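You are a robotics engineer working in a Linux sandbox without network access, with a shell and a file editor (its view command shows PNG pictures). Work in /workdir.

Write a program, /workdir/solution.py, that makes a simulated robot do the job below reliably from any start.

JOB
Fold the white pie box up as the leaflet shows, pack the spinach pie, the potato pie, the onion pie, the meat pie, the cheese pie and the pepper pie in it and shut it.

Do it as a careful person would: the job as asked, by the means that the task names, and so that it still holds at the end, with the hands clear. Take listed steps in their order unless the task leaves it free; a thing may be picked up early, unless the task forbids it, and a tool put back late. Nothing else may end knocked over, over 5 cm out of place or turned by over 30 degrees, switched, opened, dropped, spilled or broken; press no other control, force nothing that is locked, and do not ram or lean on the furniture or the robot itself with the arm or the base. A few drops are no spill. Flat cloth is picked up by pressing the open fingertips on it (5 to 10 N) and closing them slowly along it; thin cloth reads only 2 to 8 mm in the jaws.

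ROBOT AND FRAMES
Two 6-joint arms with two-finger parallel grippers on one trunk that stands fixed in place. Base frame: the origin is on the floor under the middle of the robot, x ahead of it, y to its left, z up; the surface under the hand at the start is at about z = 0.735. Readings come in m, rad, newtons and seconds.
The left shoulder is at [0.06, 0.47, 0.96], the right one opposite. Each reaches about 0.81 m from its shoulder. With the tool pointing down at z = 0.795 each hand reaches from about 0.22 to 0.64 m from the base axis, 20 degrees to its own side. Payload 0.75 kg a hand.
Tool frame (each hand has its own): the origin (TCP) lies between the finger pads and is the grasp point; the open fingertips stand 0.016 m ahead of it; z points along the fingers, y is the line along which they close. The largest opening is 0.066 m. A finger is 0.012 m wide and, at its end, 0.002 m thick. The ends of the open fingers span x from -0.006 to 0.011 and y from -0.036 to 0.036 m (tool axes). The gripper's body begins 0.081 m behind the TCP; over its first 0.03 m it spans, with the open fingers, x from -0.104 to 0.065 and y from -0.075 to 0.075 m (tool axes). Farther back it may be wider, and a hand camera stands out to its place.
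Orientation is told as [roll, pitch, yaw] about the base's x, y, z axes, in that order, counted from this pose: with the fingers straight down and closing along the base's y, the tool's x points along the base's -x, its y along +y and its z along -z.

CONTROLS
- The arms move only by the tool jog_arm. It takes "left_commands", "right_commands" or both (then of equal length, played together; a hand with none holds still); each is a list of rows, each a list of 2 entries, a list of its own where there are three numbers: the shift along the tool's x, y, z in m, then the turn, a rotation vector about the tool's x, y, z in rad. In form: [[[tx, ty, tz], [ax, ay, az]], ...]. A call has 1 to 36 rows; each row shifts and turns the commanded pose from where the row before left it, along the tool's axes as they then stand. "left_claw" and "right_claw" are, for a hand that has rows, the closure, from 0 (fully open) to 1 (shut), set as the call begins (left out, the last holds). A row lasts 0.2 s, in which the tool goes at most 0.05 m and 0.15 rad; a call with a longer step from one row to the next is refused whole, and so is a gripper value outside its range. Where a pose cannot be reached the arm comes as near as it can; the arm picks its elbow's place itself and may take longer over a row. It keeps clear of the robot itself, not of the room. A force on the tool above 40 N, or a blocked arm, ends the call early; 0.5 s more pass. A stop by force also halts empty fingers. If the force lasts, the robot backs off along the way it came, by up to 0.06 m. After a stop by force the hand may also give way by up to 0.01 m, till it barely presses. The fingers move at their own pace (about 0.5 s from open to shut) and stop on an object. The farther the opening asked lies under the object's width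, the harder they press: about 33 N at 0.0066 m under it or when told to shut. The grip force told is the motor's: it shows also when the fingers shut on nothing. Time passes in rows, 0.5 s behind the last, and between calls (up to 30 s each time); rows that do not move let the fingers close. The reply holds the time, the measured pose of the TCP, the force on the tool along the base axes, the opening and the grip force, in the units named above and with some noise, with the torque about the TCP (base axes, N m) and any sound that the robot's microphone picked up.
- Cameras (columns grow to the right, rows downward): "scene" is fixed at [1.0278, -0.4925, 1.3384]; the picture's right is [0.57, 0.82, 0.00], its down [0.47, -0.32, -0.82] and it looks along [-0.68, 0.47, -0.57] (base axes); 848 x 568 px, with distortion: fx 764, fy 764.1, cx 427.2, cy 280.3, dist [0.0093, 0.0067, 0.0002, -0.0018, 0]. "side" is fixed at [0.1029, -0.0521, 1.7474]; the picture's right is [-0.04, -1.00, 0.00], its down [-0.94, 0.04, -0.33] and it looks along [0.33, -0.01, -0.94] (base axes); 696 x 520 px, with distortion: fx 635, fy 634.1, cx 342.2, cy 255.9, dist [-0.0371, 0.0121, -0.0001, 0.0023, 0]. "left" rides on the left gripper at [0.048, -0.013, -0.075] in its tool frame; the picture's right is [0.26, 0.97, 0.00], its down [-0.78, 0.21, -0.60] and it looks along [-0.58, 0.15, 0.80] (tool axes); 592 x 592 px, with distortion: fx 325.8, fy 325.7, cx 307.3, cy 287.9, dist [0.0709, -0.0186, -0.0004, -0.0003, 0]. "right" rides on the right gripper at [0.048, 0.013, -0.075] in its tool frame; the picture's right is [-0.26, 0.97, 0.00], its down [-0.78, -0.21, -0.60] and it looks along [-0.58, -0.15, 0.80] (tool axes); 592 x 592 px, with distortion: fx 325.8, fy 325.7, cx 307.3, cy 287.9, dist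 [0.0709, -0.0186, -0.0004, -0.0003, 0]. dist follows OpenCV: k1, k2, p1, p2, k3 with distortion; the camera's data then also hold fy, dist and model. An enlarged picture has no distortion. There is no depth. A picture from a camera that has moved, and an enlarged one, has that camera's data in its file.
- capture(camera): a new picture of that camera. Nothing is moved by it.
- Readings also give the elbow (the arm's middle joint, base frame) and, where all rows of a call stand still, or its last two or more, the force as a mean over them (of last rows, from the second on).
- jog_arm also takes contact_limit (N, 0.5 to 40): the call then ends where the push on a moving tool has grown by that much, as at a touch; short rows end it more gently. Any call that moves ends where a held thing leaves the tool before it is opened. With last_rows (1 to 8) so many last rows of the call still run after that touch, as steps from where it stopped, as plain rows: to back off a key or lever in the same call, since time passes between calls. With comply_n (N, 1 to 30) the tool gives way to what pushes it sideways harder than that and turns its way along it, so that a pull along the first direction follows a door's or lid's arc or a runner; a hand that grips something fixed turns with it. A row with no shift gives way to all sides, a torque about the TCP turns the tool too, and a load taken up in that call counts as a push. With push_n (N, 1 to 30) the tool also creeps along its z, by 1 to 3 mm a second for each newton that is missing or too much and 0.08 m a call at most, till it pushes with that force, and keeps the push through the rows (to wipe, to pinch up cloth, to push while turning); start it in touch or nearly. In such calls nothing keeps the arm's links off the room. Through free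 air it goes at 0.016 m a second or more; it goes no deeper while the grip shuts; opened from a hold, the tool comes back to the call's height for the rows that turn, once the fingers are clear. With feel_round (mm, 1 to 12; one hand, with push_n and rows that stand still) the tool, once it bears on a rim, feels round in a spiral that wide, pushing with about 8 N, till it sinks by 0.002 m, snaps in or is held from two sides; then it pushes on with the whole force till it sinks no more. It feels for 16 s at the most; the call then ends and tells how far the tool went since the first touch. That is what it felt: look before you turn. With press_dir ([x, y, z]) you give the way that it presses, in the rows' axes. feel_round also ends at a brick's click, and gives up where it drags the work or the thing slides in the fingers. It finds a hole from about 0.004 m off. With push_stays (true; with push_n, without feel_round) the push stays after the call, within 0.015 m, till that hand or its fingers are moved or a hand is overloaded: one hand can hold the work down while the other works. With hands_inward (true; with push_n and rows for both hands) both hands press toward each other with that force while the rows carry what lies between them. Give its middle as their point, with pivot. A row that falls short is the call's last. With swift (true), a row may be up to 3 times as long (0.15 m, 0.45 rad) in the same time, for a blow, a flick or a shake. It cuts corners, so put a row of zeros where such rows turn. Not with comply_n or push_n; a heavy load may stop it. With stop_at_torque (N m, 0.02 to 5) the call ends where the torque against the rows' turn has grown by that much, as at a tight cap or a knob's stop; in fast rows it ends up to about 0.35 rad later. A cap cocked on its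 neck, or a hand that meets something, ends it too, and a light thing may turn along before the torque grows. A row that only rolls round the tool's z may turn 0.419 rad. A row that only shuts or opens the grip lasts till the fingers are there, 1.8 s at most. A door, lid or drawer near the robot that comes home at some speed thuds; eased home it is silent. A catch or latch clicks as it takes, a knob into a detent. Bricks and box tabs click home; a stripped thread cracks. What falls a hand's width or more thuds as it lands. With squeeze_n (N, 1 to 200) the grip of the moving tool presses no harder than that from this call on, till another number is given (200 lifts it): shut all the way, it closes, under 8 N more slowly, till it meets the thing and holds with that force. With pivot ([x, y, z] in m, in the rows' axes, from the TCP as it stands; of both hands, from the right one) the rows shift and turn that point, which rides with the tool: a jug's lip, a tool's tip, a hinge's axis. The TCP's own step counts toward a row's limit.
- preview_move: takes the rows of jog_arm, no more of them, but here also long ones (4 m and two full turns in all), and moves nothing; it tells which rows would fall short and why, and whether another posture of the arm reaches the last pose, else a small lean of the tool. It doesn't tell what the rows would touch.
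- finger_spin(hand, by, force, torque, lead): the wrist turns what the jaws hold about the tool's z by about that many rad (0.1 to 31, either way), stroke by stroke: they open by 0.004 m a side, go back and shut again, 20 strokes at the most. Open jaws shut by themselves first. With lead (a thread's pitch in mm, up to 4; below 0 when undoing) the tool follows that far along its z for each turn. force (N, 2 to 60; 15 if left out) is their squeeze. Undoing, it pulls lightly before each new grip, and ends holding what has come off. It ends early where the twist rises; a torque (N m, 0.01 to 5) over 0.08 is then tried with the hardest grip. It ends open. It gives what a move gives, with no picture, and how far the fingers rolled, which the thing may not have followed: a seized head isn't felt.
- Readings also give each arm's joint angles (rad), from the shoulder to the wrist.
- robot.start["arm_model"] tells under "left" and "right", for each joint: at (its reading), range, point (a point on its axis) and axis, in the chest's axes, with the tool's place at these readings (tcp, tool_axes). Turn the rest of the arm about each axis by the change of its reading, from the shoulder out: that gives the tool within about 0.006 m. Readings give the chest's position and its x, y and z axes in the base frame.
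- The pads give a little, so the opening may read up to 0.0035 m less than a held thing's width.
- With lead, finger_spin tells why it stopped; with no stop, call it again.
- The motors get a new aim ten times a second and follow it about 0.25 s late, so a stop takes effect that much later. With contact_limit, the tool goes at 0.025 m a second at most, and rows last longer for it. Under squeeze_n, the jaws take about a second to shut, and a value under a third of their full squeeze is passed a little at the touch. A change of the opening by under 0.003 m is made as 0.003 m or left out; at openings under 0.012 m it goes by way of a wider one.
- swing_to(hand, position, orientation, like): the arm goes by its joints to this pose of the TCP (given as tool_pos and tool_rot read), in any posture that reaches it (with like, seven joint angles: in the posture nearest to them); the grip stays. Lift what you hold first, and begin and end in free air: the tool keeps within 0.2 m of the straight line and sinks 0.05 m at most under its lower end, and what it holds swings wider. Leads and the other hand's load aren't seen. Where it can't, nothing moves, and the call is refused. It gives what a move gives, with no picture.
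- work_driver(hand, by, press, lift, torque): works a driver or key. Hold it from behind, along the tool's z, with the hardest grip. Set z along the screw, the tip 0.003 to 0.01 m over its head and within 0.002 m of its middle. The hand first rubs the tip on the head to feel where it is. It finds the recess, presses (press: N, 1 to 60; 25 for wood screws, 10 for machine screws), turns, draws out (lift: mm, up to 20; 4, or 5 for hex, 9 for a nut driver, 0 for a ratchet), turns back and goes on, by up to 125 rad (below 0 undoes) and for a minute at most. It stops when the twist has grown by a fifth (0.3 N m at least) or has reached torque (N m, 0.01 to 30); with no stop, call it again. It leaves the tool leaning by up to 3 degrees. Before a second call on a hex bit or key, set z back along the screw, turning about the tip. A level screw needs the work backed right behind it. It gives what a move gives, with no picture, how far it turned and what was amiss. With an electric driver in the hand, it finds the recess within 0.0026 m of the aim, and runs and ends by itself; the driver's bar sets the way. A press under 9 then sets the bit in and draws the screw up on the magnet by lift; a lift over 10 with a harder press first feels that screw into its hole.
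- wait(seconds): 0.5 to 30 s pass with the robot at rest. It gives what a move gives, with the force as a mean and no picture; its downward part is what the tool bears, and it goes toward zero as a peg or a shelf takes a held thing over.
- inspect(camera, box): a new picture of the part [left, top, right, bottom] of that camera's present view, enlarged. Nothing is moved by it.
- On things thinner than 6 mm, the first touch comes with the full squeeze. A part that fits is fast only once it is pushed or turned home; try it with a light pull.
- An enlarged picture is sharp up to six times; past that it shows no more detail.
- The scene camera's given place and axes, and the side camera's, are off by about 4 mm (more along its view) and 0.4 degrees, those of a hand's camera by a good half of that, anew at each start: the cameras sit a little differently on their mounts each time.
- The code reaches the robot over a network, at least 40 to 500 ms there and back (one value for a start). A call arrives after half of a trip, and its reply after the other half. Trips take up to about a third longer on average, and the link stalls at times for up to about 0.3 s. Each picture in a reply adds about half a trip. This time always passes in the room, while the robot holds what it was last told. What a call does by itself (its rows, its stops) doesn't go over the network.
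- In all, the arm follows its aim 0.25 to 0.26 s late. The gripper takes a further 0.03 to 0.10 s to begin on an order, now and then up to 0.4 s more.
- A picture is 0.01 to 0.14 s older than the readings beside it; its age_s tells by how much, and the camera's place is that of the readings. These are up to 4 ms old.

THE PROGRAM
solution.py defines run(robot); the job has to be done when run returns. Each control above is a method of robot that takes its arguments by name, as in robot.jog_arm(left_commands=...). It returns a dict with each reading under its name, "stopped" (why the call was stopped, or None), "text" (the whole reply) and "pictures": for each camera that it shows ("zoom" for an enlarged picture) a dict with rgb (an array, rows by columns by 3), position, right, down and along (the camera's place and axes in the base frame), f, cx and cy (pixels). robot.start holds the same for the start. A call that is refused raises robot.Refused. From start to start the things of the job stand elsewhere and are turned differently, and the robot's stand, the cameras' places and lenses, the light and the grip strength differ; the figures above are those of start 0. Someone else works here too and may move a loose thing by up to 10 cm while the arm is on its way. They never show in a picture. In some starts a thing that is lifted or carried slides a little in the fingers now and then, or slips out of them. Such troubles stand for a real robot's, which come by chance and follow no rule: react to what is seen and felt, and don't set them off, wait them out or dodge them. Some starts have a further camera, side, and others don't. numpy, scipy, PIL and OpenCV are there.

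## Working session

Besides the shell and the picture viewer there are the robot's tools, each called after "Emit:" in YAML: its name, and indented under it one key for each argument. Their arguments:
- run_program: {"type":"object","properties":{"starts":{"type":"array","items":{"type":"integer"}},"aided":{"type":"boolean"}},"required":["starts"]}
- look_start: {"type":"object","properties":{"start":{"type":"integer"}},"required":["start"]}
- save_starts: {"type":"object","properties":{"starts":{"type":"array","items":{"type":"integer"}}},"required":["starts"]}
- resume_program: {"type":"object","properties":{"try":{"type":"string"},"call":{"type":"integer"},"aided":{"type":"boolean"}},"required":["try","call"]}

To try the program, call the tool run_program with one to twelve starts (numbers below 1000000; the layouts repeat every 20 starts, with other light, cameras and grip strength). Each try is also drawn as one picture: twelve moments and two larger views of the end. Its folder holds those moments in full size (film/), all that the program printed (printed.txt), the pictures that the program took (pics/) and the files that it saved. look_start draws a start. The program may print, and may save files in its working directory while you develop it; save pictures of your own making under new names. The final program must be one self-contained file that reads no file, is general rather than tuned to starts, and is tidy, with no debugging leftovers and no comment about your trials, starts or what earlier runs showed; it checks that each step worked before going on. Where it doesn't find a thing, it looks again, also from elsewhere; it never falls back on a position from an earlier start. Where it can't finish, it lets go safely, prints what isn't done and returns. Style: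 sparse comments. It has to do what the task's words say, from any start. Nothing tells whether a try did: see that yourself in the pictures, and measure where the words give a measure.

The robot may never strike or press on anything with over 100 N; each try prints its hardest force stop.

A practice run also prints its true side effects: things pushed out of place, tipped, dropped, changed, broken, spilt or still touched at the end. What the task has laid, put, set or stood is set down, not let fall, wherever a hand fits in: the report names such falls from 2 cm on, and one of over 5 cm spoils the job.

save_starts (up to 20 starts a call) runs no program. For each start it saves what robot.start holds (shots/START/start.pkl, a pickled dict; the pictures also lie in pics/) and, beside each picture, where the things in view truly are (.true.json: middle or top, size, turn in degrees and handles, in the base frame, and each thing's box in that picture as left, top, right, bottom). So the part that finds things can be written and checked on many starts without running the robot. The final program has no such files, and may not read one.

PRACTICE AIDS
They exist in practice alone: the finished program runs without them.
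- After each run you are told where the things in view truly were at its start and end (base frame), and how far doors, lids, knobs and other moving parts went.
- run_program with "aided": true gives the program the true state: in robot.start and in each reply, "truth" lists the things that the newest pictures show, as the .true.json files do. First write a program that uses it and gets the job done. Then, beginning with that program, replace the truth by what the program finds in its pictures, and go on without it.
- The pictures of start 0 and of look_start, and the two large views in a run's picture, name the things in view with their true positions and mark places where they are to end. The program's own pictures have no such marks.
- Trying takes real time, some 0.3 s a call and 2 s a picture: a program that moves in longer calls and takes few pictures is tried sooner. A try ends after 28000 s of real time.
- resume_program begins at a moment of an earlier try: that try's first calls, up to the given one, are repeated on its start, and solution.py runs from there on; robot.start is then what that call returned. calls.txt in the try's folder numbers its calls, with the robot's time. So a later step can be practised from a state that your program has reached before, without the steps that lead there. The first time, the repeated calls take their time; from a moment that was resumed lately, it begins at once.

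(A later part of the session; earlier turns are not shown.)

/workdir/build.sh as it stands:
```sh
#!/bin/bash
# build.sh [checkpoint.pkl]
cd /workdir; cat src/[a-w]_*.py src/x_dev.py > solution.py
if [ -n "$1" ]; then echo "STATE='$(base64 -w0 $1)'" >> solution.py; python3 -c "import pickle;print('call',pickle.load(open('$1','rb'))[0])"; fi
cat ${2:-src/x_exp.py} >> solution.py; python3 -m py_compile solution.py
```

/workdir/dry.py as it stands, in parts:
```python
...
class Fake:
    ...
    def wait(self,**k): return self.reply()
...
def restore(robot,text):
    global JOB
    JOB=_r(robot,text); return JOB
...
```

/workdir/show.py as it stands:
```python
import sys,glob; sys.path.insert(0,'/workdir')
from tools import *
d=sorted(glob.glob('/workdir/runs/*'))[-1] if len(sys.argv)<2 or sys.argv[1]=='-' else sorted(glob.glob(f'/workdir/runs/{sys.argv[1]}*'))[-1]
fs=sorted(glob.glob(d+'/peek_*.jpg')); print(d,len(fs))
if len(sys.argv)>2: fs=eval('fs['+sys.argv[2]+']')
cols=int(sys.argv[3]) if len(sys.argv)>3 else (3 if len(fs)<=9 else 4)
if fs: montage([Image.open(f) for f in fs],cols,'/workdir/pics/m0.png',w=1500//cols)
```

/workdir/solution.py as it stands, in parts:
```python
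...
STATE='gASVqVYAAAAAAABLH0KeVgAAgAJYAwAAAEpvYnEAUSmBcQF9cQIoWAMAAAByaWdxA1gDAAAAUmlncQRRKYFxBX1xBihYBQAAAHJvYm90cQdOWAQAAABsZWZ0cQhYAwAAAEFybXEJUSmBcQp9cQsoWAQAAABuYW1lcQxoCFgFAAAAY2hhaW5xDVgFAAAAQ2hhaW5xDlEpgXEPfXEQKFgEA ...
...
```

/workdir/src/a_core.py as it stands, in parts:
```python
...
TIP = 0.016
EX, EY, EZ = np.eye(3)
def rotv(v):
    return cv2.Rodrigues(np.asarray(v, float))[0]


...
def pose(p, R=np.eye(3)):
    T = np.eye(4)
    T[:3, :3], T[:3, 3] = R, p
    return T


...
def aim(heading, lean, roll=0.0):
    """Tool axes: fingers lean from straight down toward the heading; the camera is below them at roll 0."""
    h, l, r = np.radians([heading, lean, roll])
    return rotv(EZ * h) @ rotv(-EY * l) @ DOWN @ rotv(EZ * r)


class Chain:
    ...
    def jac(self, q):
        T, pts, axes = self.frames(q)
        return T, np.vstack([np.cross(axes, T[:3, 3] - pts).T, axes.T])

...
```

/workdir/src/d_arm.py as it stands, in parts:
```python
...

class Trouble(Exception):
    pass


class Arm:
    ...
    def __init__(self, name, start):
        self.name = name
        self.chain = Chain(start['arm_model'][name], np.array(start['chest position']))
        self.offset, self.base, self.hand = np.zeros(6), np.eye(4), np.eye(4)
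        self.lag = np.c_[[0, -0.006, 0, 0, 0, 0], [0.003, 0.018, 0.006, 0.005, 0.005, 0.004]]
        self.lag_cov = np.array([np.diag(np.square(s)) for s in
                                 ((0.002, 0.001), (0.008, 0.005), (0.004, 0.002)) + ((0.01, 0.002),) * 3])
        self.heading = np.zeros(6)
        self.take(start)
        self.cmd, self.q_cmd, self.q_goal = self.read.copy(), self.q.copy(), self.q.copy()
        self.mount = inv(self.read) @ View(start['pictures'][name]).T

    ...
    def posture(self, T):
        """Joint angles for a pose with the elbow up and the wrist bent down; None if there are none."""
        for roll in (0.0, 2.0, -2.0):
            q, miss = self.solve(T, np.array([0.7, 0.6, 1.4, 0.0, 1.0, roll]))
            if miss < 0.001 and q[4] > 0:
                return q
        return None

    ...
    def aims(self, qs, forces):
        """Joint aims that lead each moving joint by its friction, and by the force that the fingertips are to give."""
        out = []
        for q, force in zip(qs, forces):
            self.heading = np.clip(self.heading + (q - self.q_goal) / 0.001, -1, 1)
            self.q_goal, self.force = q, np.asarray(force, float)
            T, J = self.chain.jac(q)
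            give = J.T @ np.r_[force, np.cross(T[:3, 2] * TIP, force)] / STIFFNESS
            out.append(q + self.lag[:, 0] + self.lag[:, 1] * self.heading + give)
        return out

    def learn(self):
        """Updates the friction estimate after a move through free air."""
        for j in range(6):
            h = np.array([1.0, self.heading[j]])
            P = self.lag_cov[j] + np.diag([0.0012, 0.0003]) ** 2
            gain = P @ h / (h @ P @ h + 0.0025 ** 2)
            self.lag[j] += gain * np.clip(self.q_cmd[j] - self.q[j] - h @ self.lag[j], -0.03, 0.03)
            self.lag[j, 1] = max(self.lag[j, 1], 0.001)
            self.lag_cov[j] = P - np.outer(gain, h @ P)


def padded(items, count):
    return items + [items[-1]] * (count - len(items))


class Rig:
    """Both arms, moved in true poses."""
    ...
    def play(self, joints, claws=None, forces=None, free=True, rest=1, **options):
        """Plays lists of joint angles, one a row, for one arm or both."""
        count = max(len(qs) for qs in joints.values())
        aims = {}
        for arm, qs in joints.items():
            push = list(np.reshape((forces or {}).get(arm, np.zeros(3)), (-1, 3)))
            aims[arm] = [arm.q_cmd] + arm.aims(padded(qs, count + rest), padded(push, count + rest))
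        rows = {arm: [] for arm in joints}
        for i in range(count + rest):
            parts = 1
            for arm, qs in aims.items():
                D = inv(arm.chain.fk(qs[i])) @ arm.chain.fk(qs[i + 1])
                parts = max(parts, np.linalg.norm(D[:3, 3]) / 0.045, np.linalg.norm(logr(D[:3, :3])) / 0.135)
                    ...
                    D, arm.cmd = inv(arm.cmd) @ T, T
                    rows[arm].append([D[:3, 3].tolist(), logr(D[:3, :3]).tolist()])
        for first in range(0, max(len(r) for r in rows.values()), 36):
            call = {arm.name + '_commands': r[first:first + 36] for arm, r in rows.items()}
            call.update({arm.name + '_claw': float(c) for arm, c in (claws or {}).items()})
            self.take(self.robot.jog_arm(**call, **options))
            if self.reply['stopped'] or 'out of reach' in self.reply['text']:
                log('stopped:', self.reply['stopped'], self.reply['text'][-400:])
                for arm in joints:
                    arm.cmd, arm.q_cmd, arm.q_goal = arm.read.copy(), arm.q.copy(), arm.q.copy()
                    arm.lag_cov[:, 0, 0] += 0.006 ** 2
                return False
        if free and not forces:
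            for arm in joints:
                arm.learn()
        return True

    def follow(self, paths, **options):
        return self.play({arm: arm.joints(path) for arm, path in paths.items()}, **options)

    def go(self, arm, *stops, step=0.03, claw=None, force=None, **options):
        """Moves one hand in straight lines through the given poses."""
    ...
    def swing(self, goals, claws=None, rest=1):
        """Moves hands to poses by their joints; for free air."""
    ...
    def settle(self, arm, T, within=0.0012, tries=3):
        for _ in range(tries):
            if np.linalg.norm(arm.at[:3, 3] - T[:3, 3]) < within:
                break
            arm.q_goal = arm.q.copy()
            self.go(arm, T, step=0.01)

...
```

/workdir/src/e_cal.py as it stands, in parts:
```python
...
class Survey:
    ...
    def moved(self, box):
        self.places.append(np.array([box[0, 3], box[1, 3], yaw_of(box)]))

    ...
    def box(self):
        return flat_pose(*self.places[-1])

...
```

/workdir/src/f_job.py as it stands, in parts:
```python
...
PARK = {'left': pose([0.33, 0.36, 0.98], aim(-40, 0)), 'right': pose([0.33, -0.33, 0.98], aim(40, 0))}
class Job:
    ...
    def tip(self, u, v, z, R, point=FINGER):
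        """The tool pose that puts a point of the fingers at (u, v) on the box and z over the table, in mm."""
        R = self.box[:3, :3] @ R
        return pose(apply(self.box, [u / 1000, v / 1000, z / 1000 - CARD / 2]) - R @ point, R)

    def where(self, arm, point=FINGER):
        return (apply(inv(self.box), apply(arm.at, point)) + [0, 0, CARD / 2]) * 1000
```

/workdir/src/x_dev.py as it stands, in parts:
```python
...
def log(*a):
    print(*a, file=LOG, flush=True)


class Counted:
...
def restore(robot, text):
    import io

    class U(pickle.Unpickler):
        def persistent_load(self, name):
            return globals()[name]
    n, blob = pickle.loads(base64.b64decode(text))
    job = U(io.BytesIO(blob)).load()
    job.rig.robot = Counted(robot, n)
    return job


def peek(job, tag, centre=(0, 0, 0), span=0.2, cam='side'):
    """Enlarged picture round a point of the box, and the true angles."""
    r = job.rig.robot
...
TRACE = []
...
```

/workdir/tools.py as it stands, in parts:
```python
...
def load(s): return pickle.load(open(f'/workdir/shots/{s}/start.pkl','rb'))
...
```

Emit:
resume_program:
  try: "007_start13"
  call: 31
  aided: true

```text
start 13: the program ran to its end; ended at 126 s after 33 calls; force stops 0; side effects: pie box is still touched; picture: runs/011_start13/film.png
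truly, at the start (base frame, m): white pie box middle [0.437, 0.024, 0.736], turned -1.0 degrees; spinach pie middle [0.407, -0.229, 0.75], turned -99.0 degrees; white pie box inside top [0.437, 0.026, 0.738], turned -1.0 degrees; potato pie middle [0.487, -0.234, 0.75], turned -90.0 degrees; onion pie middle [0.567, -0.239, 0.75], turned -81.0 degrees; meat pie middle [0.406, -0.31, 0.75], turned -99.0 degrees; cheese pie middle [0.486, -0.314, 0.75], turned -90.0 degrees; pepper pie middle [0.566, -0.319, 0.75], turned -81.0 degrees; pierced wind cover middle [0.432, -0.455, 0.77], turned -90.0 degrees; baking tray middle [0.488, -0.274, 0.739], turned -93.0 degrees; bowl grommet middle [0.337, -0.45, 0.755], turned -90.0 degrees; brass shaft sleeve middle [0.332, -0.53, 0.775], turned -90.0 degrees; clay pipe bowl middle [0.412, -0.555, 0.772], turned -90.0 degrees; white pie box inner wall middle [0.433, -0.143, 0.736], turned to 0.0 degrees (shut 90.0, open 0.0); white pie box left side middle [0.323, 0.027, 0.736], turned to 0.0 degrees (shut 90.0, open 0.0); white pie box wall top middle [0.433, -0.119, 0.736], turned to 0.0 degrees (shut 90.0, open 0.0)
truly, at the end (base frame, m): white pie box middle [0.423, 0.02, 0.736], turned -8.0 degrees; spinach pie middle [0.407, -0.229, 0.75], turned -99.0 degrees; white pie box inside top [0.423, 0.022, 0.738], turned -8.0 degrees; potato pie middle [0.487, -0.234, 0.75], turned -90.0 degrees; onion pie middle [0.567, -0.239, 0.75], turned -81.0 degrees; meat pie middle [0.406, -0.31, 0.75], turned -99.0 degrees; cheese pie middle [0.486, -0.314, 0.75], turned -90.0 degrees; pepper pie middle [0.566, -0.319, 0.75], turned -81.0 degrees; white pie box back wall middle [0.44, 0.137, 0.737], turned to 0.0 degrees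 (shut 90.0, open 0.0); white pie box right side middle [0.535, 0.004, 0.737], turned to 0.8 degrees (shut 90.0, open 0.0); white pie box right front ear middle [0.518, -0.115, 0.737], turned to -0.1 degrees (shut 90.0, open 0.0); white pie box left back ear middle [0.328, 0.153, 0.737], turned to 0.8 degrees (shut 90.0, open 0.0); white pie box left side middle [0.311, 0.036, 0.736], turned to 0.0 degrees (shut 90.0, open 0.0); white pie box right back ear middle [0.551, 0.121, 0.737], turned to 0.8 degrees (shut 90.0, open 0.0); white pie box front wall middle [0.406, -0.097, 0.737], turned to 0.1 degrees (shut 90.0, open 0.0); white pie box lid middle [0.456, 0.249, 0.737], turned to -0.0 degrees (shut 90.0, open 0.0)
truly, parts that move: white pie box inner wall turns from 90 (shut) to 0 (open) degrees: 0 at the start, -0.1 to 0 on the way, -0.1 at the end; white pie box left side turns from 90 (shut) to 0 (open) degrees: 0 at the start, 0 to 0 on the way, 0 at the end; white pie box wall top turns from 90 (shut) to 0 (open) degrees: 0 at the start, -0.1 to 0 on the way, -0.1 at the end; white pie box left lid wing turns from 90 (shut) to 0 (open) degrees: 0 at the start, 0 to 0 on the way, 0 at the end; white pie box lid flap turns from 90 (shut) to 0 (open) degrees: 0 at the start, 0 to 0 on the way, 0 at the end; white pie box lid turns from 90 (shut) to 0 (open) degrees: 0 at the start, 0 to 0 on the way, -0 at the end; white pie box back wall turns from 90 (shut) to 0 (open) degrees: -0 at the start, -0 to 5.1 on the way, 0 at the end; white pie box right front ear turns from 90 (shut) to 0 (open) degrees: -0 at the start, -0.1 to -0 on the way, -0.1 at the end
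```

```bash
cd /workdir && cat $(ls -d runs/* | tail -1)/log.txt; python3 show.py
```

```text
L [-18.9  86.    3.6]
L [-19.   85.9   3.5]
R [139.6 -64.3   1.6]
R [137.9 -65.4   1.1]
R [135.  -64.7   1.3]
@ 42 touch [0.437, 0.024, 0.736] -1.0 0 {}
R [131.  -67.9   1.7]
@ 44 15 [0.434, 0.023, 0.736] -2.0 0 {'right side': 0.5}
R [124.9 -72.9  18.7]
@ 46 45 [0.431, 0.022, 0.745] -4.0 5 {'back wall': 5.1, 'right side': 3.9, 'left back ear': 4.8, 'right back ear': 4.5}
R [111.1 -83.9  18.4]
@ 48 push92 [0.422, 0.02, 0.745] -8.0 5 {'back wall': 5.0, 'right side': 4.2, 'left back ear': 4.6, 'right back ear': 4.3}
@ 50 free92 [0.422, 0.02, 0.736] -8.0 0 {'right side': 0.9, 'left back ear': 0.8, 'right back ear': 0.8}
R [ 80.1 -66.9  18.4]
@ 52 push82 [0.422, 0.02, 0.736] -8.0 0 {'right side': 0.9, 'left back ear': 0.8}
@ 54 free82 [0.422, 0.02, 0.736] -8.0 0 {'right side': 0.9, 'left back ear': 0.8, 'right back ear': 0.8}
R [ 68.6 -65.3  16.5]
@ 56 push70 [0.422, 0.02, 0.736] -8.0 0 {'right side': 0.9, 'left back ear': 0.8}
@ 58 free70 [0.422, 0.02, 0.736] -8.0 0 {'right side': 0.9, 'left back ear': 0.8, 'right back ear': 0.8}
R [ 62.3 -65.1   9.9]
@ 60 push62 [0.422, 0.02, 0.736] -8.0 0 {'right side': 0.9, 'left back ear': 0.8}
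@ 62 free62 [0.422, 0.02, 0.736] -8.0 0 {'right side': 0.9, 'left back ear': 0.8, 'right back ear': 0.8}
@ 64 later [0.423, 0.02, 0.736] -8.0 0 {'right side': 0.8, 'left back ear': 0.8, 'right back ear': 0.8}
/workdir/runs/011_start13 12
```

View /workdir/pics/m0.png

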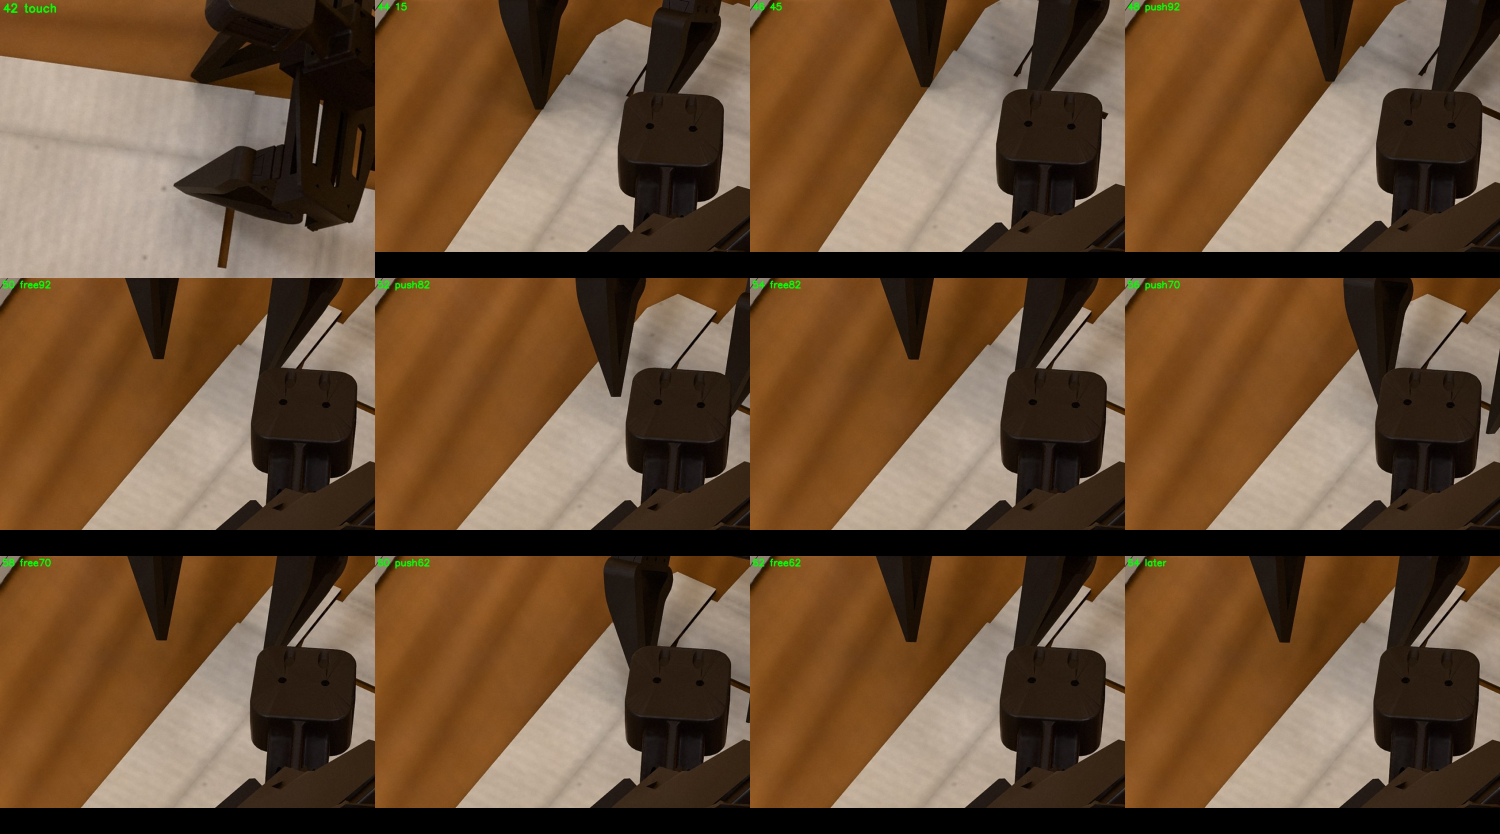

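```bash
cd /workdir && cat > t_tr.py <<'E'
import pickle,numpy as np,sys,glob
np.set_printoptions(suppress=True,precision=2,linewidth=200)
D=pickle.load(open(sorted(glob.glob('runs/*/trace.pkl'))[-1],'rb'))
for name in('left','right'):
    last=None
    for n,a,qc,q,J,w in D:
        if a!=name: continue
        if last is not None and np.abs(qc-last).max()<1e-6: continue
        last=qc
        print(n,a[0],np.round(q,2),np.round((qc-q)*1000).astype(int),-J.T@w)
E
python3 t_tr.py
```

```text
32 l [ 0.73  0.56  1.66  0.3   0.64 -0.7 ] [  2  14 -10 -13   0  10] [-0.34  0.23 -2.35  0.15 -1.66  0.06]
33 l [ 0.73  0.67  1.66  0.36  0.53 -0.76] [ -2  13   2 -18  -2  11] [-0.14  1.08  0.7  -0.02 -0.01  0.06]
34 l [ 0.73  0.67  1.66  0.35  0.53 -0.76] [ -2   1   7 -16  -4  16] [-0.6   1.21  1.72 -0.28  0.65 -0.01]
35 l [ 0.72  0.67  1.67  0.36  0.52 -0.77] [  1 -25   3 -25  -1  25] [-0.29 -0.52  2.56 -0.17  1.48  0.06]
37 l [ 0.72  0.68  1.67  0.35  0.51 -0.76] [  1  15  -4 -14   3   8] [-0.04  2.43  0.13 -0.02 -0.62  0.01]
38 l [ 0.72  0.68  1.67  0.35  0.51 -0.77] [  1  26   5 -26   9  15] [ 0.12  4.54  2.56 -0.34  0.44 -0.11]
32 r [ 0.51  1.04  0.89  0.88  1.01 -1.42] [  0   7  -4  15  -3 -10] [-2.15 -0.21 -3.32  0.49 -3.65  0.03]
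36 r [ 0.51  1.14  0.86  0.91  0.97 -1.49] [ 0 10 -5 13 -4 -8] [-2.21  0.06 -2.81  0.35 -3.32  0.01]
39 r [ 0.51  1.16  0.86  0.92  0.97 -1.51] [ 1  4 10 10 -8 -5] [-0.31  1.49 -0.23  0.   -1.28  0.06]
40 r [ 0.51  1.14  0.89  0.94  0.95 -1.53] [  5 -35  19   5  -4  -2] [ 2.88  0.81  3.97 -0.47  3.69  0.1 ]
41 r [ 0.51  1.13  0.9   0.94  0.95 -1.54] [ 17 -27   8   4   7   7] [ 4.1   0.81  3.58 -0.16  3.85  0.08]
43 r [ 0.51  1.12  0.92  0.91  0.96 -1.51] [ 16 -44  20  13   5  -3] [ 4.39 -1.29  3.09  0.    4.5  -0.05]
45 r [ 0.51  1.05  1.01  0.92  0.94 -1.52] [ 19 -48  19  16  -2 -12] [ 5.41 -1.28  3.51  0.14  4.37  0.03]
47 r [ 0.51  0.96  1.19  0.99  0.85 -1.61] [ 39 -44  25  29  -1 -15] [ 7.45 -1.    3.65  0.26  4.34  0.03]
49 r [ 0.51  1.07  0.95  0.91  0.96 -1.5 ] [ -1   4   6  11   1 -11] [-2.66 -0.21 -3.18  0.31 -3.04 -0.01]
51 r [ 0.56  0.93  1.27  1.04  0.83 -1.65] [  4 -38   7   7  -8  -3] [ 2.51 -0.81  3.09 -0.46  2.65  0.03]
53 r [ 0.51  1.06  0.97  0.92  0.96 -1.5 ] [  0  13 -10   8   0  -6] [-2.23 -0.58 -3.28  0.45 -2.81 -0.04]
55 r [ 0.58  0.91  1.33  1.07  0.79 -1.68] [  1 -35   5  11   0  -7] [ 1.77 -0.93  2.92 -0.49  2.3   0.04]
57 r [ 0.52  1.05  0.97  0.93  0.94 -1.5 ] [ -5  17 -19   5  15  -4] [-2.7  -0.87 -3.58  0.48 -2.93 -0.04]
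59 r [ 0.58  0.91  1.35  1.09  0.78 -1.71] [  3 -40  15  15  -6 -14] [ 1.77 -1.86  2.44 -0.32  2.33  0.06]
61 r [ 0.52  1.06  0.96  0.93  0.96 -1.51] [-2  8 -6  3  3  1] [-2.51 -0.63 -3.49  0.45 -3.04 -0.05]
```

```bash
cd /workdir && cat > src/x_fric.py <<'E'
def experiment(robot):
    rig=Rig(Counted(robot)); rng=np.random.default_rng(1)
    for a,s,o in ((rig.left,1,rig.right),(rig.right,-1,rig.left)):
        rig.swing({o:PARK[o.name]})
        k=0
        while k<14:
            T=pose([rng.uniform(.3,.5),s*rng.uniform(-.08,.25),rng.uniform(.83,.9)],aim(-s*rng.uniform(10,110),rng.uniform(0,35),rng.uniform(-60,60)))
            q=a.posture(T)
            if q is None or q[2]<0.75 or q[4]<0.3: continue
            k+=1
            rig.swing({a:T})
            for i in range(4):
                d=rng.choice([-1,1],6)*rng.uniform(0.01,0.03,6)
                n=rng.choice([1,3]); rig.play({a:list(np.linspace(a.q_goal,q+d*(1 if i%2 else .5),n+1)[1:])},rest=int(rng.choice([0,1,3])))
                TRACE[-1]=TRACE[-1]+(n,);
E
./build.sh "" src/x_fric.py
```

```text
(no output)
```

Emit:
run_program:
  starts: [13,24,47]

```text
start 13: the program ran to its end; ended at 248 s after 142 calls; force stops 0; side effects: none; picture: runs/012_start13/film.png
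truly, at the start (base frame, m): white pie box middle [0.437, 0.024, 0.736], turned -1.0 degrees; spinach pie middle [0.407, -0.229, 0.75], turned -99.0 degrees; white pie box inside top [0.437, 0.026, 0.738], turned -1.0 degrees; potato pie middle [0.487, -0.234, 0.75], turned -90.0 degrees; onion pie middle [0.567, -0.239, 0.75], turned -81.0 degrees; meat pie middle [0.406, -0.31, 0.75], turned -99.0 degrees; cheese pie middle [0.486, -0.314, 0.75], turned -90.0 degrees; pepper pie middle [0.566, -0.319, 0.75], turned -81.0 degrees; pierced wind cover middle [0.432, -0.455, 0.77], turned -90.0 degrees; baking tray middle [0.488, -0.274, 0.739], turned -93.0 degrees; bowl grommet middle [0.337, -0.45, 0.755], turned -90.0 degrees; brass shaft sleeve middle [0.332, -0.53, 0.775], turned -90.0 degrees; clay pipe bowl middle [0.412, -0.555, 0.772], turned -90.0 degrees; white pie box inner wall middle [0.433, -0.143, 0.736], turned to 0.0 degrees (shut 90.0, open 0.0); white pie box left side middle [0.323, 0.027, 0.736], turned to 0.0 degrees (shut 90.0, open 0.0); white pie box wall top middle [0.433, -0.119, 0.736], turned to 0.0 degrees (shut 90.0, open 0.0)
truly, at the end (base frame, m): white pie box middle [0.437, 0.024, 0.736], turned -1.0 degrees; spinach pie middle [0.407, -0.229, 0.75], turned -99.0 degrees; white pie box inside top [0.437, 0.026, 0.738], turned -1.0 degrees; potato pie middle [0.487, -0.234, 0.75], turned -90.0 degrees; onion pie middle [0.567, -0.239, 0.75], turned -81.0 degrees; meat pie middle [0.406, -0.31, 0.75], turned -99.0 degrees; cheese pie middle [0.486, -0.314, 0.75], turned -90.0 degrees; pepper pie middle [0.566, -0.319, 0.75], turned -81.0 degrees; white pie box left front ear middle [0.321, -0.093, 0.736], turned to -0.0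 degrees (shut 90.0, open 0.0); white pie box inner wall middle [0.433, -0.143, 0.736], turned to 0.0 degrees (shut 90.0, open 0.0); white pie box wall top middle [0.433, -0.119, 0.736], turned to 0.0 degrees (shut 90.0, open 0.0); white pie box front wall middle [0.434, -0.094, 0.736], turned to -0.0 degrees (shut 90.0, open 0.0); baking tray middle [0.488, -0.274, 0.739], turned -93.0 degrees; bowl grommet middle [0.337, -0.45, 0.755], turned -90.0 degrees; white pie box left side middle [0.323, 0.027, 0.736], turned to 0.0 degrees (shut 90.0, open 0.0); white pie box left lid wing middle [0.338, 0.261, 0.736], turned to 0.0 degrees (shut 90.0, open 0.0)
truly, parts that move: white pie box inner wall turns from 90 (shut) to 0 (open) degrees: 0 at the start, 0 to 0 on the way, 0 at the end; white pie box left side turns from 90 (shut) to 0 (open) degrees: 0 at the start, 0 to 0 on the way, 0 at the end; white pie box wall top turns from 90 (shut) to 0 (open) degrees: 0 at the start, 0 to 0 on the way, 0 at the end; white pie box lid turns from 90 (shut) to 0 (open) degrees: 0 at the start, 0 to 0 on the way, 0 at the end; white pie box left lid wing turns from 90 (shut) to 0 (open) degrees: 0 at the start, 0 to 0 on the way, 0 at the end; white pie box back wall turns from 90 (shut) to 0 (open) degrees: -0 at the start, -0 to -0 on the way, -0 at the end; white pie box left back ear turns from 90 (shut) to 0 (open) degrees: 0 at the start, 0 to 0 on the way, 0 at the end; white pie box lid flap turns from 90 (shut) to 0 (open) degrees: 0 at the start, 0 to 0 on the way, 0 at the end

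start 24: the program ran to its end; ended at 246 s after 142 calls; force stops 0; side effects: none; picture: runs/012_start24/film.png
truly, at the start (base frame, m): white pie box middle [0.408, 0.109, 0.736], turned 39.0 degrees; spinach pie middle [0.372, -0.209, 0.75], turned -109.0 degrees; white pie box inside top [0.407, 0.111, 0.738], turned 39.0 degrees; potato pie middle [0.45, -0.227, 0.75], turned -100.0 degrees; onion pie middle [0.528, -0.246, 0.75], turned -91.0 degrees; meat pie middle [0.357, -0.288, 0.75], turned -109.0 degrees; cheese pie middle [0.435, -0.306, 0.75], turned -100.0 degrees; pepper pie middle [0.513, -0.324, 0.75], turned -91.0 degrees; white pie box left side middle [0.32, 0.038, 0.736], turned to 0.0 degrees (shut 90.0, open 0.0); white pie box left front ear middle [0.396, -0.055, 0.736], turned to 0.0 degrees (shut 90.0, open 0.0); pierced wind cover middle [0.432, -0.455, 0.77], turned -90.0 degrees; baking tray middle [0.444, -0.267, 0.739], turned -103.0 degrees; white pie box front wall middle [0.482, 0.017, 0.736], turned to -0.0 degrees (shut 90.0, open 0.0); bowl grommet middle [0.337, -0.45, 0.755], turned -90.0 degrees; white pie box left back ear middle [0.247, 0.13, 0.736], turned to 0.0 degrees (shut 90.0, open 0.0); white pie box wall top middle [0.498, -0.002, 0.736], turned to -0.0 degrees (shut 90.0, open 0.0)
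truly, at the end (base frame, m): white pie box middle [0.408, 0.109, 0.736], turned 39.0 degrees; spinach pie middle [0.372, -0.209, 0.75], turned -109.0 degrees; white pie box inside top [0.407, 0.111, 0.738], turned 39.0 degrees; potato pie middle [0.45, -0.227, 0.75], turned -100.0 degrees; onion pie middle [0.528, -0.246, 0.75], turned -91.0 degrees; meat pie middle [0.357, -0.288, 0.75], turned -109.0 degrees; cheese pie middle [0.435, -0.306, 0.75], turned -100.0 degrees; pepper pie middle [0.513, -0.324, 0.75], turned -91.0 degrees; baking tray middle [0.444, -0.267, 0.739], turned -103.0 degrees; white pie box left front ear middle [0.396, -0.055, 0.736], turned to 0.0 degrees (shut 90.0, open 0.0); white pie box right lid wing middle [0.343, 0.357, 0.736], turned to 0.0 degrees (shut 90.0, open 0.0); bowl grommet middle [0.337, -0.45, 0.755], turned -90.0 degrees; white pie box lid middle [0.264, 0.29, 0.736], turned to 0.0 degrees (shut 90.0, open 0.0); white pie box left side middle [0.32, 0.038, 0.736], turned to 0.0 degrees (shut 90.0, open 0.0); pierced wind cover middle [0.432, -0.455, 0.77], turned -90.0 degrees; white pie box lid flap middle [0.196, 0.374, 0.736], turned to 0.0 degrees (shut 90.0, open 0.0)
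truly, parts that move: white pie box left side turns from 90 (shut) to 0 (open) degrees: 0 at the start, 0 to 0 on the way, 0 at the end; white pie box left front ear turns from 90 (shut) to 0 (open) degrees: 0 at the start, 0 to 0 on the way, 0 at the end; white pie box front wall turns from 90 (shut) to 0 (open) degrees: -0 at the start, -0 to -0 on the way, -0 at the end; white pie box left back ear turns from 90 (shut) to 0 (open) degrees: 0 at the start, 0 to 0 on the way, 0 at the end; white pie box wall top turns from 90 (shut) to 0 (open) degrees: -0 at the start, -0 to -0 on the way, -0 at the end; white pie box right back ear turns from 90 (shut) to 0 (open) degrees: 0 at the start, 0 to 0 on the way, 0 at the end; white pie box back wall turns from 90 (shut) to 0 (open) degrees: -0 at the start, -0 to -0 on the way, -0 at the end; white pie box right side turns from 90 (shut) to 0 (open) degrees: 0 at the start, 0 to 0 on the way, 0 at the end

start 47: the program ran to its end; ended at 245 s after 142 calls; force stops 0; side effects: none; picture: runs/012_start47/film.png
truly, at the start (base frame, m): white pie box middle [0.439, 0.042, 0.736], turned 3.0 degrees; spinach pie middle [0.48, -0.206, 0.75], turned -96.0 degrees; white pie box inside top [0.438, 0.044, 0.738], turned 3.0 degrees; potato pie middle [0.56, -0.206, 0.75], turned -87.0 degrees; onion pie middle [0.64, -0.207, 0.75], turned -78.0 degrees; meat pie middle [0.484, -0.286, 0.75], turned -96.0 degrees; cheese pie middle [0.564, -0.286, 0.75], turned -87.0 degrees; pepper pie middle [0.644, -0.286, 0.75], turned -78.0 degrees; white pie box left side middle [0.326, 0.036, 0.736], turned to 0.0 degrees (shut 90.0, open 0.0); white pie box left back ear middle [0.319, 0.153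, 0.736], turned to 0.0 degrees (shut 90.0, open 0.0); bowl grommet middle [0.387, -0.4, 0.755], turned -90.0 degrees; pierced wind cover middle [0.482, -0.405, 0.77], turned -90.0 degrees; white pie box inner wall middle [0.448, -0.125, 0.736], turned to 0.0 degrees (shut 90.0, open 0.0); white pie box left front ear middle [0.332, -0.085, 0.736], turned to -0.0 degrees (shut 90.0, open 0.0); brass shaft sleeve middle [0.382, -0.48, 0.775], turned -90.0 degrees; white pie box wall top middle [0.447, -0.101, 0.736], turned to 0.0 degrees (shut 90.0, open 0.0)
truly, at the end (base frame, m): white pie box middle [0.439, 0.042, 0.736], turned 3.0 degrees; spinach pie middle [0.48, -0.206, 0.75], turned -96.0 degrees; white pie box inside top [0.438, 0.044, 0.738], turned 3.0 degrees; potato pie middle [0.56, -0.206, 0.75], turned -87.0 degrees; onion pie middle [0.64, -0.207, 0.75], turned -78.0 degrees; meat pie middle [0.484, -0.286, 0.75], turned -96.0 degrees; cheese pie middle [0.564, -0.286, 0.75], turned -87.0 degrees; pepper pie middle [0.644, -0.286, 0.75], turned -78.0 degrees; white pie box left front ear middle [0.332, -0.085, 0.736], turned to -0.0 degrees (shut 90.0, open 0.0); white pie box inner wall middle [0.448, -0.125, 0.736], turned to 0.0 degrees (shut 90.0, open 0.0); white pie box wall top middle [0.447, -0.101, 0.736], turned to 0.0 degrees (shut 90.0, open 0.0); white pie box front wall middle [0.445, -0.076, 0.736], turned to -0.0 degrees (shut 90.0, open 0.0); bowl grommet middle [0.387, -0.4, 0.755], turned -90.0 degrees; white pie box lid flap middle [0.42, 0.381, 0.736], turned to 0.0 degrees (shut 90.0, open 0.0); pierced wind cover middle [0.482, -0.405, 0.77], turned -90.0 degrees; white pie box left lid wing middle [0.322, 0.27, 0.736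], turned to 0.0 degrees (shut 90.0, open 0.0)
truly, parts that move: white pie box left side turns from 90 (shut) to 0 (open) degrees: 0 at the start, 0 to 0 on the way, 0 at the end; white pie box left back ear turns from 90 (shut) to 0 (open) degrees: 0 at the start, 0 to 0 on the way, 0 at the end; white pie box inner wall turns from 90 (shut) to 0 (open) degrees: 0 at the start, 0 to 0 on the way, 0 at the end; white pie box left front ear turns from 90 (shut) to 0 (open) degrees: -0 at the start, -0 to -0 on the way, -0 at the end; white pie box wall top turns from 90 (shut) to 0 (open) degrees: 0 at the start, 0 to 0 on the way, 0 at the end; white pie box lid turns from 90 (shut) to 0 (open) degrees: 0 at the start, 0 to 0 on the way, 0 at the end; white pie box back wall turns from 90 (shut) to 0 (open) degrees: -0 at the start, -0 to -0 on the way, -0 at the end; white pie box left lid wing turns from 90 (shut) to 0 (open) degrees: 0 at the start, 0 to 0 on the way, 0 at the end
```

```bash
cd /workdir && cat > t_fr2.py <<'E'
import pickle,numpy as np,sys,glob
np.set_printoptions(suppress=True,precision=1,linewidth=200)
def grav(q):
    # proxies: horizontal reach of the links
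    return None
for f in sorted(glob.glob('runs/012*/trace.pkl')):
    D=pickle.load(open(f,'rb'))
    for name in('left','right'):
        d=[x for x in D if x[1]==name]
        qc=np.array([x[2] for x in d]);q=np.array([x[3] for x in d]);J=np.array([x[4] for x in d])
        mv=np.r_[False,np.abs(np.diff(qc,axis=0)).max(1)>1e-5]
        dq=np.r_[np.zeros((1,6)),np.diff(q,axis=0)]
        t=np.linspace(0,1,len(q))
        print(f[9:17],name)
        for j in range(6):
            ok=mv&(np.abs(dq[:,j])>0.004)
            s=np.sign(dq[ok,j]); e=(qc-q)[ok,j]*1000
            # gravity proxy: vertical Jacobian at the wrist
            g=J[ok,2,j]; g=g-g.mean()
            A=np.c_[np.ones(len(s)),s,g*10,g*10*s,t[ok]-t[ok].mean()]
            c=np.linalg.lstsq(A,e,rcond=None)[0]
            c0=np.linalg.lstsq(A[:,:2],e,rcond=None)[0]
            print('  ',j,ok.sum(),c,'rms',np.std(e-A@c).round(1),'plain',np.std(e-A[:,:2]@c0).round(1),'g',J[ok,2,j].mean().round(2),g.std().round(2))
E
python3 t_fr2.py
```

```text
start13/ left
   0 69 [1.2 2.2 0.  0.  0.3] rms 2.3 plain 2.3 g 0.0 0.0
   1 58 [-5.4 20.5  3.  -2.8 10.2] rms 3.2 plain 4.5 g -0.5 0.07
   2 64 [ -4.    6.3  -2.5  -1.9 -26.2] rms 3.7 plain 5.1 g -0.31 0.04
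   3 61 [-12.3   2.4 -12.4   3.3  16.9] rms 6.1 plain 7.3 g 0.04 0.03
   4 66 [-0.   4.  -1.1 -0.9  3.9] rms 3.0 plain 3.1 g -0.03 0.04
   5 67 [     8.7      3.4 -37744.9   9405.5    -14. ] rms 7.9 plain 8.2 g 0.0 0.0
start13/ right
   0 60 [ 0.3  1.9  0.   0.  -0.4] rms 1.9 plain 1.9 g 0.0 0.0
   1 64 [-9.9 20.7  6.7 -2.1 -1. ] rms 3.4 plain 5.2 g -0.48 0.06
   2 65 [ 1.5  6.3  2.7 -2.   7.2] rms 3.9 plain 4.1 g -0.3 0.03
   3 67 [ 9.   3.5 -7.8  1.   8.3] rms 6.1 plain 6.8 g 0.02 0.04
   4 65 [-3.6  4.3  2.1 -0.2 -6.3] rms 3.8 plain 4.0 g -0.03 0.03
   5 66 [   -5.9     1.5  -590.6 -4141.7    -3.9] rms 5.9 plain 5.9 g 0.0 0.0
start24/ left
   0 69 [0.9 1.5 0.  0.  1.8] rms 2.1 plain 2.1 g 0.0 0.0
   1 62 [-3.  20.2  3.3 -2.4  7.2] rms 2.3 plain 3.8 g -0.5 0.07
   2 66 [ -8.3   6.6  -1.3   0.9 -24. ] rms 2.9 plain 4.4 g -0.31 0.04
   3 66 [ -8.5   2.6 -15.9  -1.6  22.5] rms 5.4 plain 7.3 g 0.03 0.03
   4 66 [2.9 2.9 0.3 0.8 7.4] rms 3.3 plain 3.5 g -0.03 0.04
   5 65 [    5.4     2.9 11168.6 -5692.1    -9. ] rms 5.8 plain 6.3 g 0.0 0.0
start24/ right
   0 61 [-0.2  3.3  0.   0.  -1.1] rms 1.5 plain 1.5 g 0.0 0.0
   1 63 [-10.1  17.9   6.9  -3.   -0.7] rms 3.0 plain 5.2 g -0.48 0.06
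   2 62 [-0.5  6.6 -0.9  1.4 -4.2] rms 3.3 plain 3.4 g -0.3 0.03
   3 67 [ 8.5  3.6 -8.4  1.3  8.4] rms 5.7 plain 6.6 g 0.02 0.04
   4 65 [-1.4  3.9  4.7  2.1  2.3] rms 3.4 plain 3.8 g -0.03 0.03
   5 65 [   -5.2     3.1 -3989.7  -899.1     1. ] rms 5.9 plain 5.9 g -0.0 0.0
start47/ left
   0 68 [-0.4  2.   0.   0.  -1.4] rms 1.8 plain 1.8 g 0.0 0.0
   1 61 [-7.7 20.9  3.2 -2.8  2.6] rms 2.6 plain 4.0 g -0.49 0.07
   2 60 [-0.1  6.9 -2.  -0.  -5.2] rms 3.7 plain 3.8 g -0.31 0.04
   3 62 [-10.3   3.   -6.9   2.7  26.6] rms 5.8 plain 7.0 g 0.03 0.03
   4 67 [-3.5  4.4  2.9  1.6 -5.7] rms 3.5 plain 3.8 g -0.03 0.04
   5 69 [    5.1     4.   5252.4 -5986.2   -19.2] rms 6.0 plain 6.7 g 0.0 0.0
start47/ right
   0 64 [0.9 2.5 0.  0.  2.5] rms 1.4 plain 1.5 g 0.0 0.0
   1 61 [-12.4  19.4   5.3  -2.4  -0.5] rms 2.2 plain 4.0 g -0.48 0.06
   2 64 [4.  7.3 0.  1.  1.6] rms 3.1 plain 3.1 g -0.3 0.03
   3 62 [ 4.1  2.4 -2.9 -0.7  9.4] rms 5.1 plain 5.4 g 0.02 0.04
   4 61 [-2.5  3.5  0.9 -0.5  0.6] rms 2.8 plain 2.9 g -0.03 0.03
   5 58 [  -0.     2.1 9783.4  353.8   -0.2] rms 4.8 plain 4.9 g 0.0 0.0
```

```bash
cd /workdir && cat > t_fr3.py <<'E'
import pickle,numpy as np,sys,glob
np.set_printoptions(suppress=True,precision=1,linewidth=200)
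f='runs/012_start47/trace.pkl'
D=pickle.load(open(f,'rb'))
d=[x for x in D if x[1]=='right']
qc=np.array([x[2] for x in d]);q=np.array([x[3] for x in d]);J=np.array([x[4] for x in d])
mv=np.r_[False,np.abs(np.diff(qc,axis=0)).max(1)>1e-5]
dq=np.r_[np.zeros((1,6)),np.diff(q,axis=0)]
hw=np.array([2.5,19.4,7,3,3.7,2.5])
for i in np.where(mv)[0][1:32]:
    r=(qc-q)[i]*1000-hw*np.sign(dq[i])
    print(d[i][0],np.round(dq[i]*1000).astype(int),'\t',np.round(r).astype(int),'\t',J[i,:3]@r,(J[i,3:]@r))
E
python3 t_fr3.py
```

```text
74 [10  3 -3 -2  8  1] 	 [ 2 -8  0  1 -3  0] 	 [0.1 1.6 3.3] [ 8.7 -6.3  1.8]
75 [-32 -26 -18  -5  17 -38] 	 [ 0 -2  1  1 -3  4] 	 [-0.1  0.4  0.6] [ 4.9 -0.8 -3.4]
76 [ 28   7  36  29 -22  34] 	 [ 2 -8  3  4 -1 -9] 	 [-1.   0.8  2.4] [ 4.3 -4.3  8.6]
77 [ 21  31   4   1 -32 -24] 	 [ 1 -9  0  7 -6 -7] 	 [0.2 2.2 3.6] [12.4 -6.7  4.2]
78 [ -25  341 -446  172  434  263] 	 [ -2 -10   2   9  -3  -4] 	 [0.1 1.1 3.6] [12.3 -1.6 -2.8]
79 [ 6 -4  9 -5  2  1] 	 [  1 -10   3   5   4   2] 	 [-1.3  0.6  3.7] [ 5.4 -0.  -3.1]
80 [ 17  27 -22  33  23  -7] 	 [ 0 -7 -1  7 -1 -7] 	 [0.1 1.9 3.3] [10.5 -1.7  3. ]
81 [-12  -1  16 -15 -31  -1] 	 [  0 -15   8   4  -3  -1] 	 [-0.5  0.1  4.6] [ 9.6 -5.  -1.7]
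82 [ -3  -1  24  12 -19  27] 	 [ 2 28  4 -1 -1  2] 	 [ -4.   -3.5 -12.9] [-23.4  20.6  -0.1]
83 [ -385    23  -271   177   205 -2367] 	 [  1 -14   4  -2  -1  -1] 	 [ 0.1 -0.1  5.7] [  2.7 -11.2   2.2]
84 [ -7  15 -19 -19  -2  12] 	 [  0 -18  13   1 -10  -1] 	 [-0.5 -0.   5. ] [  6.7 -13.5  -1.1]
85 [ 35 -29  -1  -1  27  13] 	 [  2 -15   0   0  -1   5] 	 [0.5 1.4 7.3] [  7.  -13.1  -2.7]
86 [-14   0  11  11 -25 -23] 	 [ 0 25  3 -3  2  7] 	 [ -2.5  -2.  -13.2] [-15.8  27.2  -5.1]
87 [ 16  29  -1 -15  26 -21] 	 [  1 -15  11  -1  -2  -1] 	 [-1.9 -0.6  3.8] [ 1.8 -5.2  1.9]
88 [  -2  153  -16  559 -244  121] 	 [  1 -12   7   1  -2  -1] 	 [-0.3  0.1  4.6] [ 3.4 -7.  -0.7]
89 [ 15   1   0 -19  20  15] 	 [ -1 -60  28   7  -6  -7] 	 [ 0.  0. 24.] [ 20.9 -34.8  -2.2]
90 [-6 14 23 36  5 -2] 	 [ -1 -10   5  -1  -4   4] 	 [ 0.5 -0.5  3.3] [ 1.  -5.1 -5.2]
91 [-20 -24 -21   1 -15 -14] 	 [  2 -16   2  -4  -3   2] 	 [1.  1.  7.6] [  3.1 -15.3   0.7]
92 [ 39  36  28  -3 -18  14] 	 [  0 -13   9  11  -7  -4] 	 [0.4 0.8 5.1] [10.1 -7.  -7.1]
93 [ 663   69 -423 -834  276 1951] 	 [  1 -14  -2  10   2   0] 	 [-1.4  2.4  8.8] [17.6  2.7 -1.9]
94 [ 13  16 -17   8   0  -3] 	 [  0 -17   5  10  -9  -2] 	 [-0.7  2.5  8.3] [22.5  0.6 -0.3]
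95 [  0 -30  33 -17  14 -16] 	 [ -5 -19  -2   8   2   2] 	 [ 2.1  0.9 10.9] [19.9 -0.2 -9. ]
96 [-23  10  -9  20 -20  35] 	 [  0 -17   2  10   0  -4] 	 [-1.4  1.9  8.7] [17.1  1.9  2.3]
97 [ 31  -7   9 -23  38  -2] 	 [  2 -22   1   8  -2   3] 	 [-1.7  3.  11.5] [24.1 -1.5 -2.2]
98 [ -817  -157   308   766   -40 -3020] 	 [  0 -19   8  -2  -4  -1] 	 [-0.  -0.5  7. ] [  2.6 -14.7  -0.7]
99 [12  8 16  3 11  0] 	 [  0 -15   7   0  -5   2] 	 [ 0.2 -0.2  5.3] [  2.7 -10.9  -4.4]
100 [  5 -38  10  16 -36 -14] 	 [  0 -17   6   2  -6   2] 	 [0.7 0.1 7.2] [  6.2 -13.6  -6.1]
101 [ -8  20 -31 -16  29   9] 	 [  0 -14   5   6  -1  -3] 	 [-0.5  0.8  6. ] [ 8.2 -8.8 -0.2]
102 [-21  28 -20  10  19 -19] 	 [ -1 -12   5   2  -3  -6] 	 [ 0.3 -0.3  4.8] [  4.6 -11.9   1.2]
103 [ 109 -229  361 -503 -520 1274] 	 [  0 -12   4  -4  -1  10] 	 [-0.  -0.6  4.6] [ 3.5 -6.8 -7.1]
104 [-18  15 -15  -5  -6 -17] 	 [  4 -13   6  -9   0  16] 	 [-1.4  0.4  4.2] [ 1.  -5.5 -6.6]
```

```bash
cd /workdir && python3 - <<'E'
s=open('src/d_arm.py').read()
a=s.index("        self.lag = np.c_"); b=s.index("        self.heading = np.zeros(6)")
s=s[:a]+'''        self.lag, self.lag_cov = LAG.copy(), np.array([np.diag(s) ** 2 for s in LAG_SPREAD])
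'''+s[b:]
s=s.replace('''class Trouble(Exception):''','''# By how much a joint trails its aim: a bias, its friction, and the growth of both with the hand's reach.
LAG = np.array([[0, 2.3, 0, 0], [-8, 20, -48, 26], [0, 6.7, 0, 0], [0, 3, 0, 0], [0, 3.8, 0, 0], [0, 3, 0, 0]]) / 1000
LAG_SPREAD = np.array([[1.5, 0.6, 0, 0], [5, 1.5, 20, 4], [4, 0.7, 15, 0], [8, 0.5, 0, 0], [4, 0.6, 0, 0], [8, 0.5, 0, 0]]) / 1000


class Trouble(Exception):''')
s=s.replace("out.append(q + self.lag[:, 0] + self.lag[:, 1] * self.heading + give)","out.append(q + (self.lag * self.lag_terms(J)).sum(1) + give)")
a=s.index("    def learn(self):"); b=s.index("def padded")
s=s[:a]+'''    def lag_terms(self, J):
        reach = -J[2, 1] - 0.48
        return np.c_[np.ones(6), self.heading, np.full(6, reach), self.heading * reach]

    def learn(self):
        """Updates the friction estimate after a move through free air."""
        for j, h in enumerate(self.lag_terms(self.chain.jac(self.q)[1])):
            P = self.lag_cov[j] + np.diag([LAG_SPREAD[j, 0] * 0.35, 0, 0, 0]) ** 2
            noise = 0.002 if abs(self.moved[j]) > 0.003 else 0.002 + self.lag[j, 1]
            gain = P @ h / (h @ P @ h + noise ** 2)
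            self.lag[j] += gain * np.clip(self.q_cmd[j] - self.q[j] - h @ self.lag[j], -0.03, 0.03)
            self.lag_cov[j] = P - np.outer(gain, h @ P)


'''+s[b:]
s=s.replace('''        aims = {}
''','''        aims, before = {}, {arm: arm.q for arm in joints}
''')
s=s.replace('''            for arm in joints:
                arm.learn()''','''            for arm in joints:
                arm.moved = arm.q - before[arm]
                arm.learn()''')
open('src/d_arm.py','w').write(s)
s=open('src/x_dev.py').read()
s=s.replace('''    job.rig.robot = Counted(robot, n)
''','''    job.rig.robot = Counted(robot, n)
    for a in job.rig.arms:
        if a.lag.shape[1] == 2:
            old, a.lag, a.lag_cov = a.lag, LAG.copy(), np.array([np.diag(s) ** 2 for s in LAG_SPREAD])
            a.lag[:, 0] = old[:, 0]
''')
open('src/x_dev.py','w').write(s)
E
cat > src/x_exp.py <<'E'
def experiment(robot):
    job=restore(robot,STATE); rig=job.rig; L,R=job.left,job.right
    B=job.box[:3,:3]; V=-20
    RL=aim(-90,42)
    RR=rotv(EY*np.radians(-8))@aim(90,45)
    y=RR[:,1]; s=np.sign(y[0])
    pt=np.array([0.0079,s*0.033,TIP])
    heel=np.array([0.0079,0,TIP])
    RR=rotv(EY*np.radians(5))@aim(90,45)
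    # near side wall
    pt=np.array([0.0079,-s*0.033,TIP]); RR=rotv(EY*np.radians(-10))@aim(90,42)
    P={L:job.tip(-40,V+25,9,RL,heel),R:job.tip(-140,V,8,RR,pt)}
    rig.swing({a:pose([0,0,.05])@T for a,T in P.items()},claws={L:1,R:0})
    for a,T in P.items(): rig.go(a,T,step=0.01); rig.settle(a,T)
    rig.go(L,job.tip(-40,V+25,3,RL,heel),step=0.002,free=False); log('L',job.where(L,heel))
    rig.go(L,L.goal,force=[0,0,-10],rest=2); log('L',job.where(L,heel))
    T=job.tip(-139,V,1.5,RR,pt); rig.go(R,T,step=0.002,free=False); log('R',job.where(R,pt))
    rig.go(R,job.tip(-134.4,V,1.5,RR,pt),step=0.002,free=False); log('R',job.where(R,pt))
    def arc(a0,a1,f,r=43):
        A=np.radians(np.linspace(a0,a1,int(abs(a1-a0)/5)+1))
        rig.follow({R:[job.tip(-91.5-r*np.cos(a),V,1.5+r*np.sin(a),RR,pt) for a in A]},forces={R:[B@[f*np.cos(a),0,-f*np.sin(a)] for a in A]})
        log('R',job.where(R,pt),'L',job.where(L,heel))
    C=(-110,V,0)
    arc(0,0,3); peek(job,'touch',C,0.12,'scene')
    arc(0,15,3); peek(job,'15',C,0.12,'scene')
    arc(15,45,2.0); peek(job,'45',C,0.12,'scene')
    for u,z in ((110,27),(92,25),(82,25),(70,22),(62,16)):
        rig.go(R,job.tip(-115,V,27,RR,pt),job.tip(-u,V,z,RR,pt),step=0.005,free=False); log('R',job.where(R,pt))
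        peek(job,f'push{u}',C,0.12,'scene')
        rig.go(R,job.tip(-125,V,20,RR,pt),step=0.01)
        peek(job,f'free{u}',C,0.12,'scene')
    rig.robot.wait(seconds=20); peek(job,'later',C,0.12,'scene')
E
./build.sh runs/007_start13/ck_cal.pkl; python3 dry.py 2>&1 | tail -3
```

```text
call 31
dry ok 20 calls 145 rows
```

```bash
cd /workdir && sed -i 's/V+25/V+42/g' src/x_exp.py; ./build.sh runs/007_start13/ck_cal.pkl; python3 dry.py 2>&1 | tail -3
```

```text
call 31
dry ok 20 calls 145 rows
```

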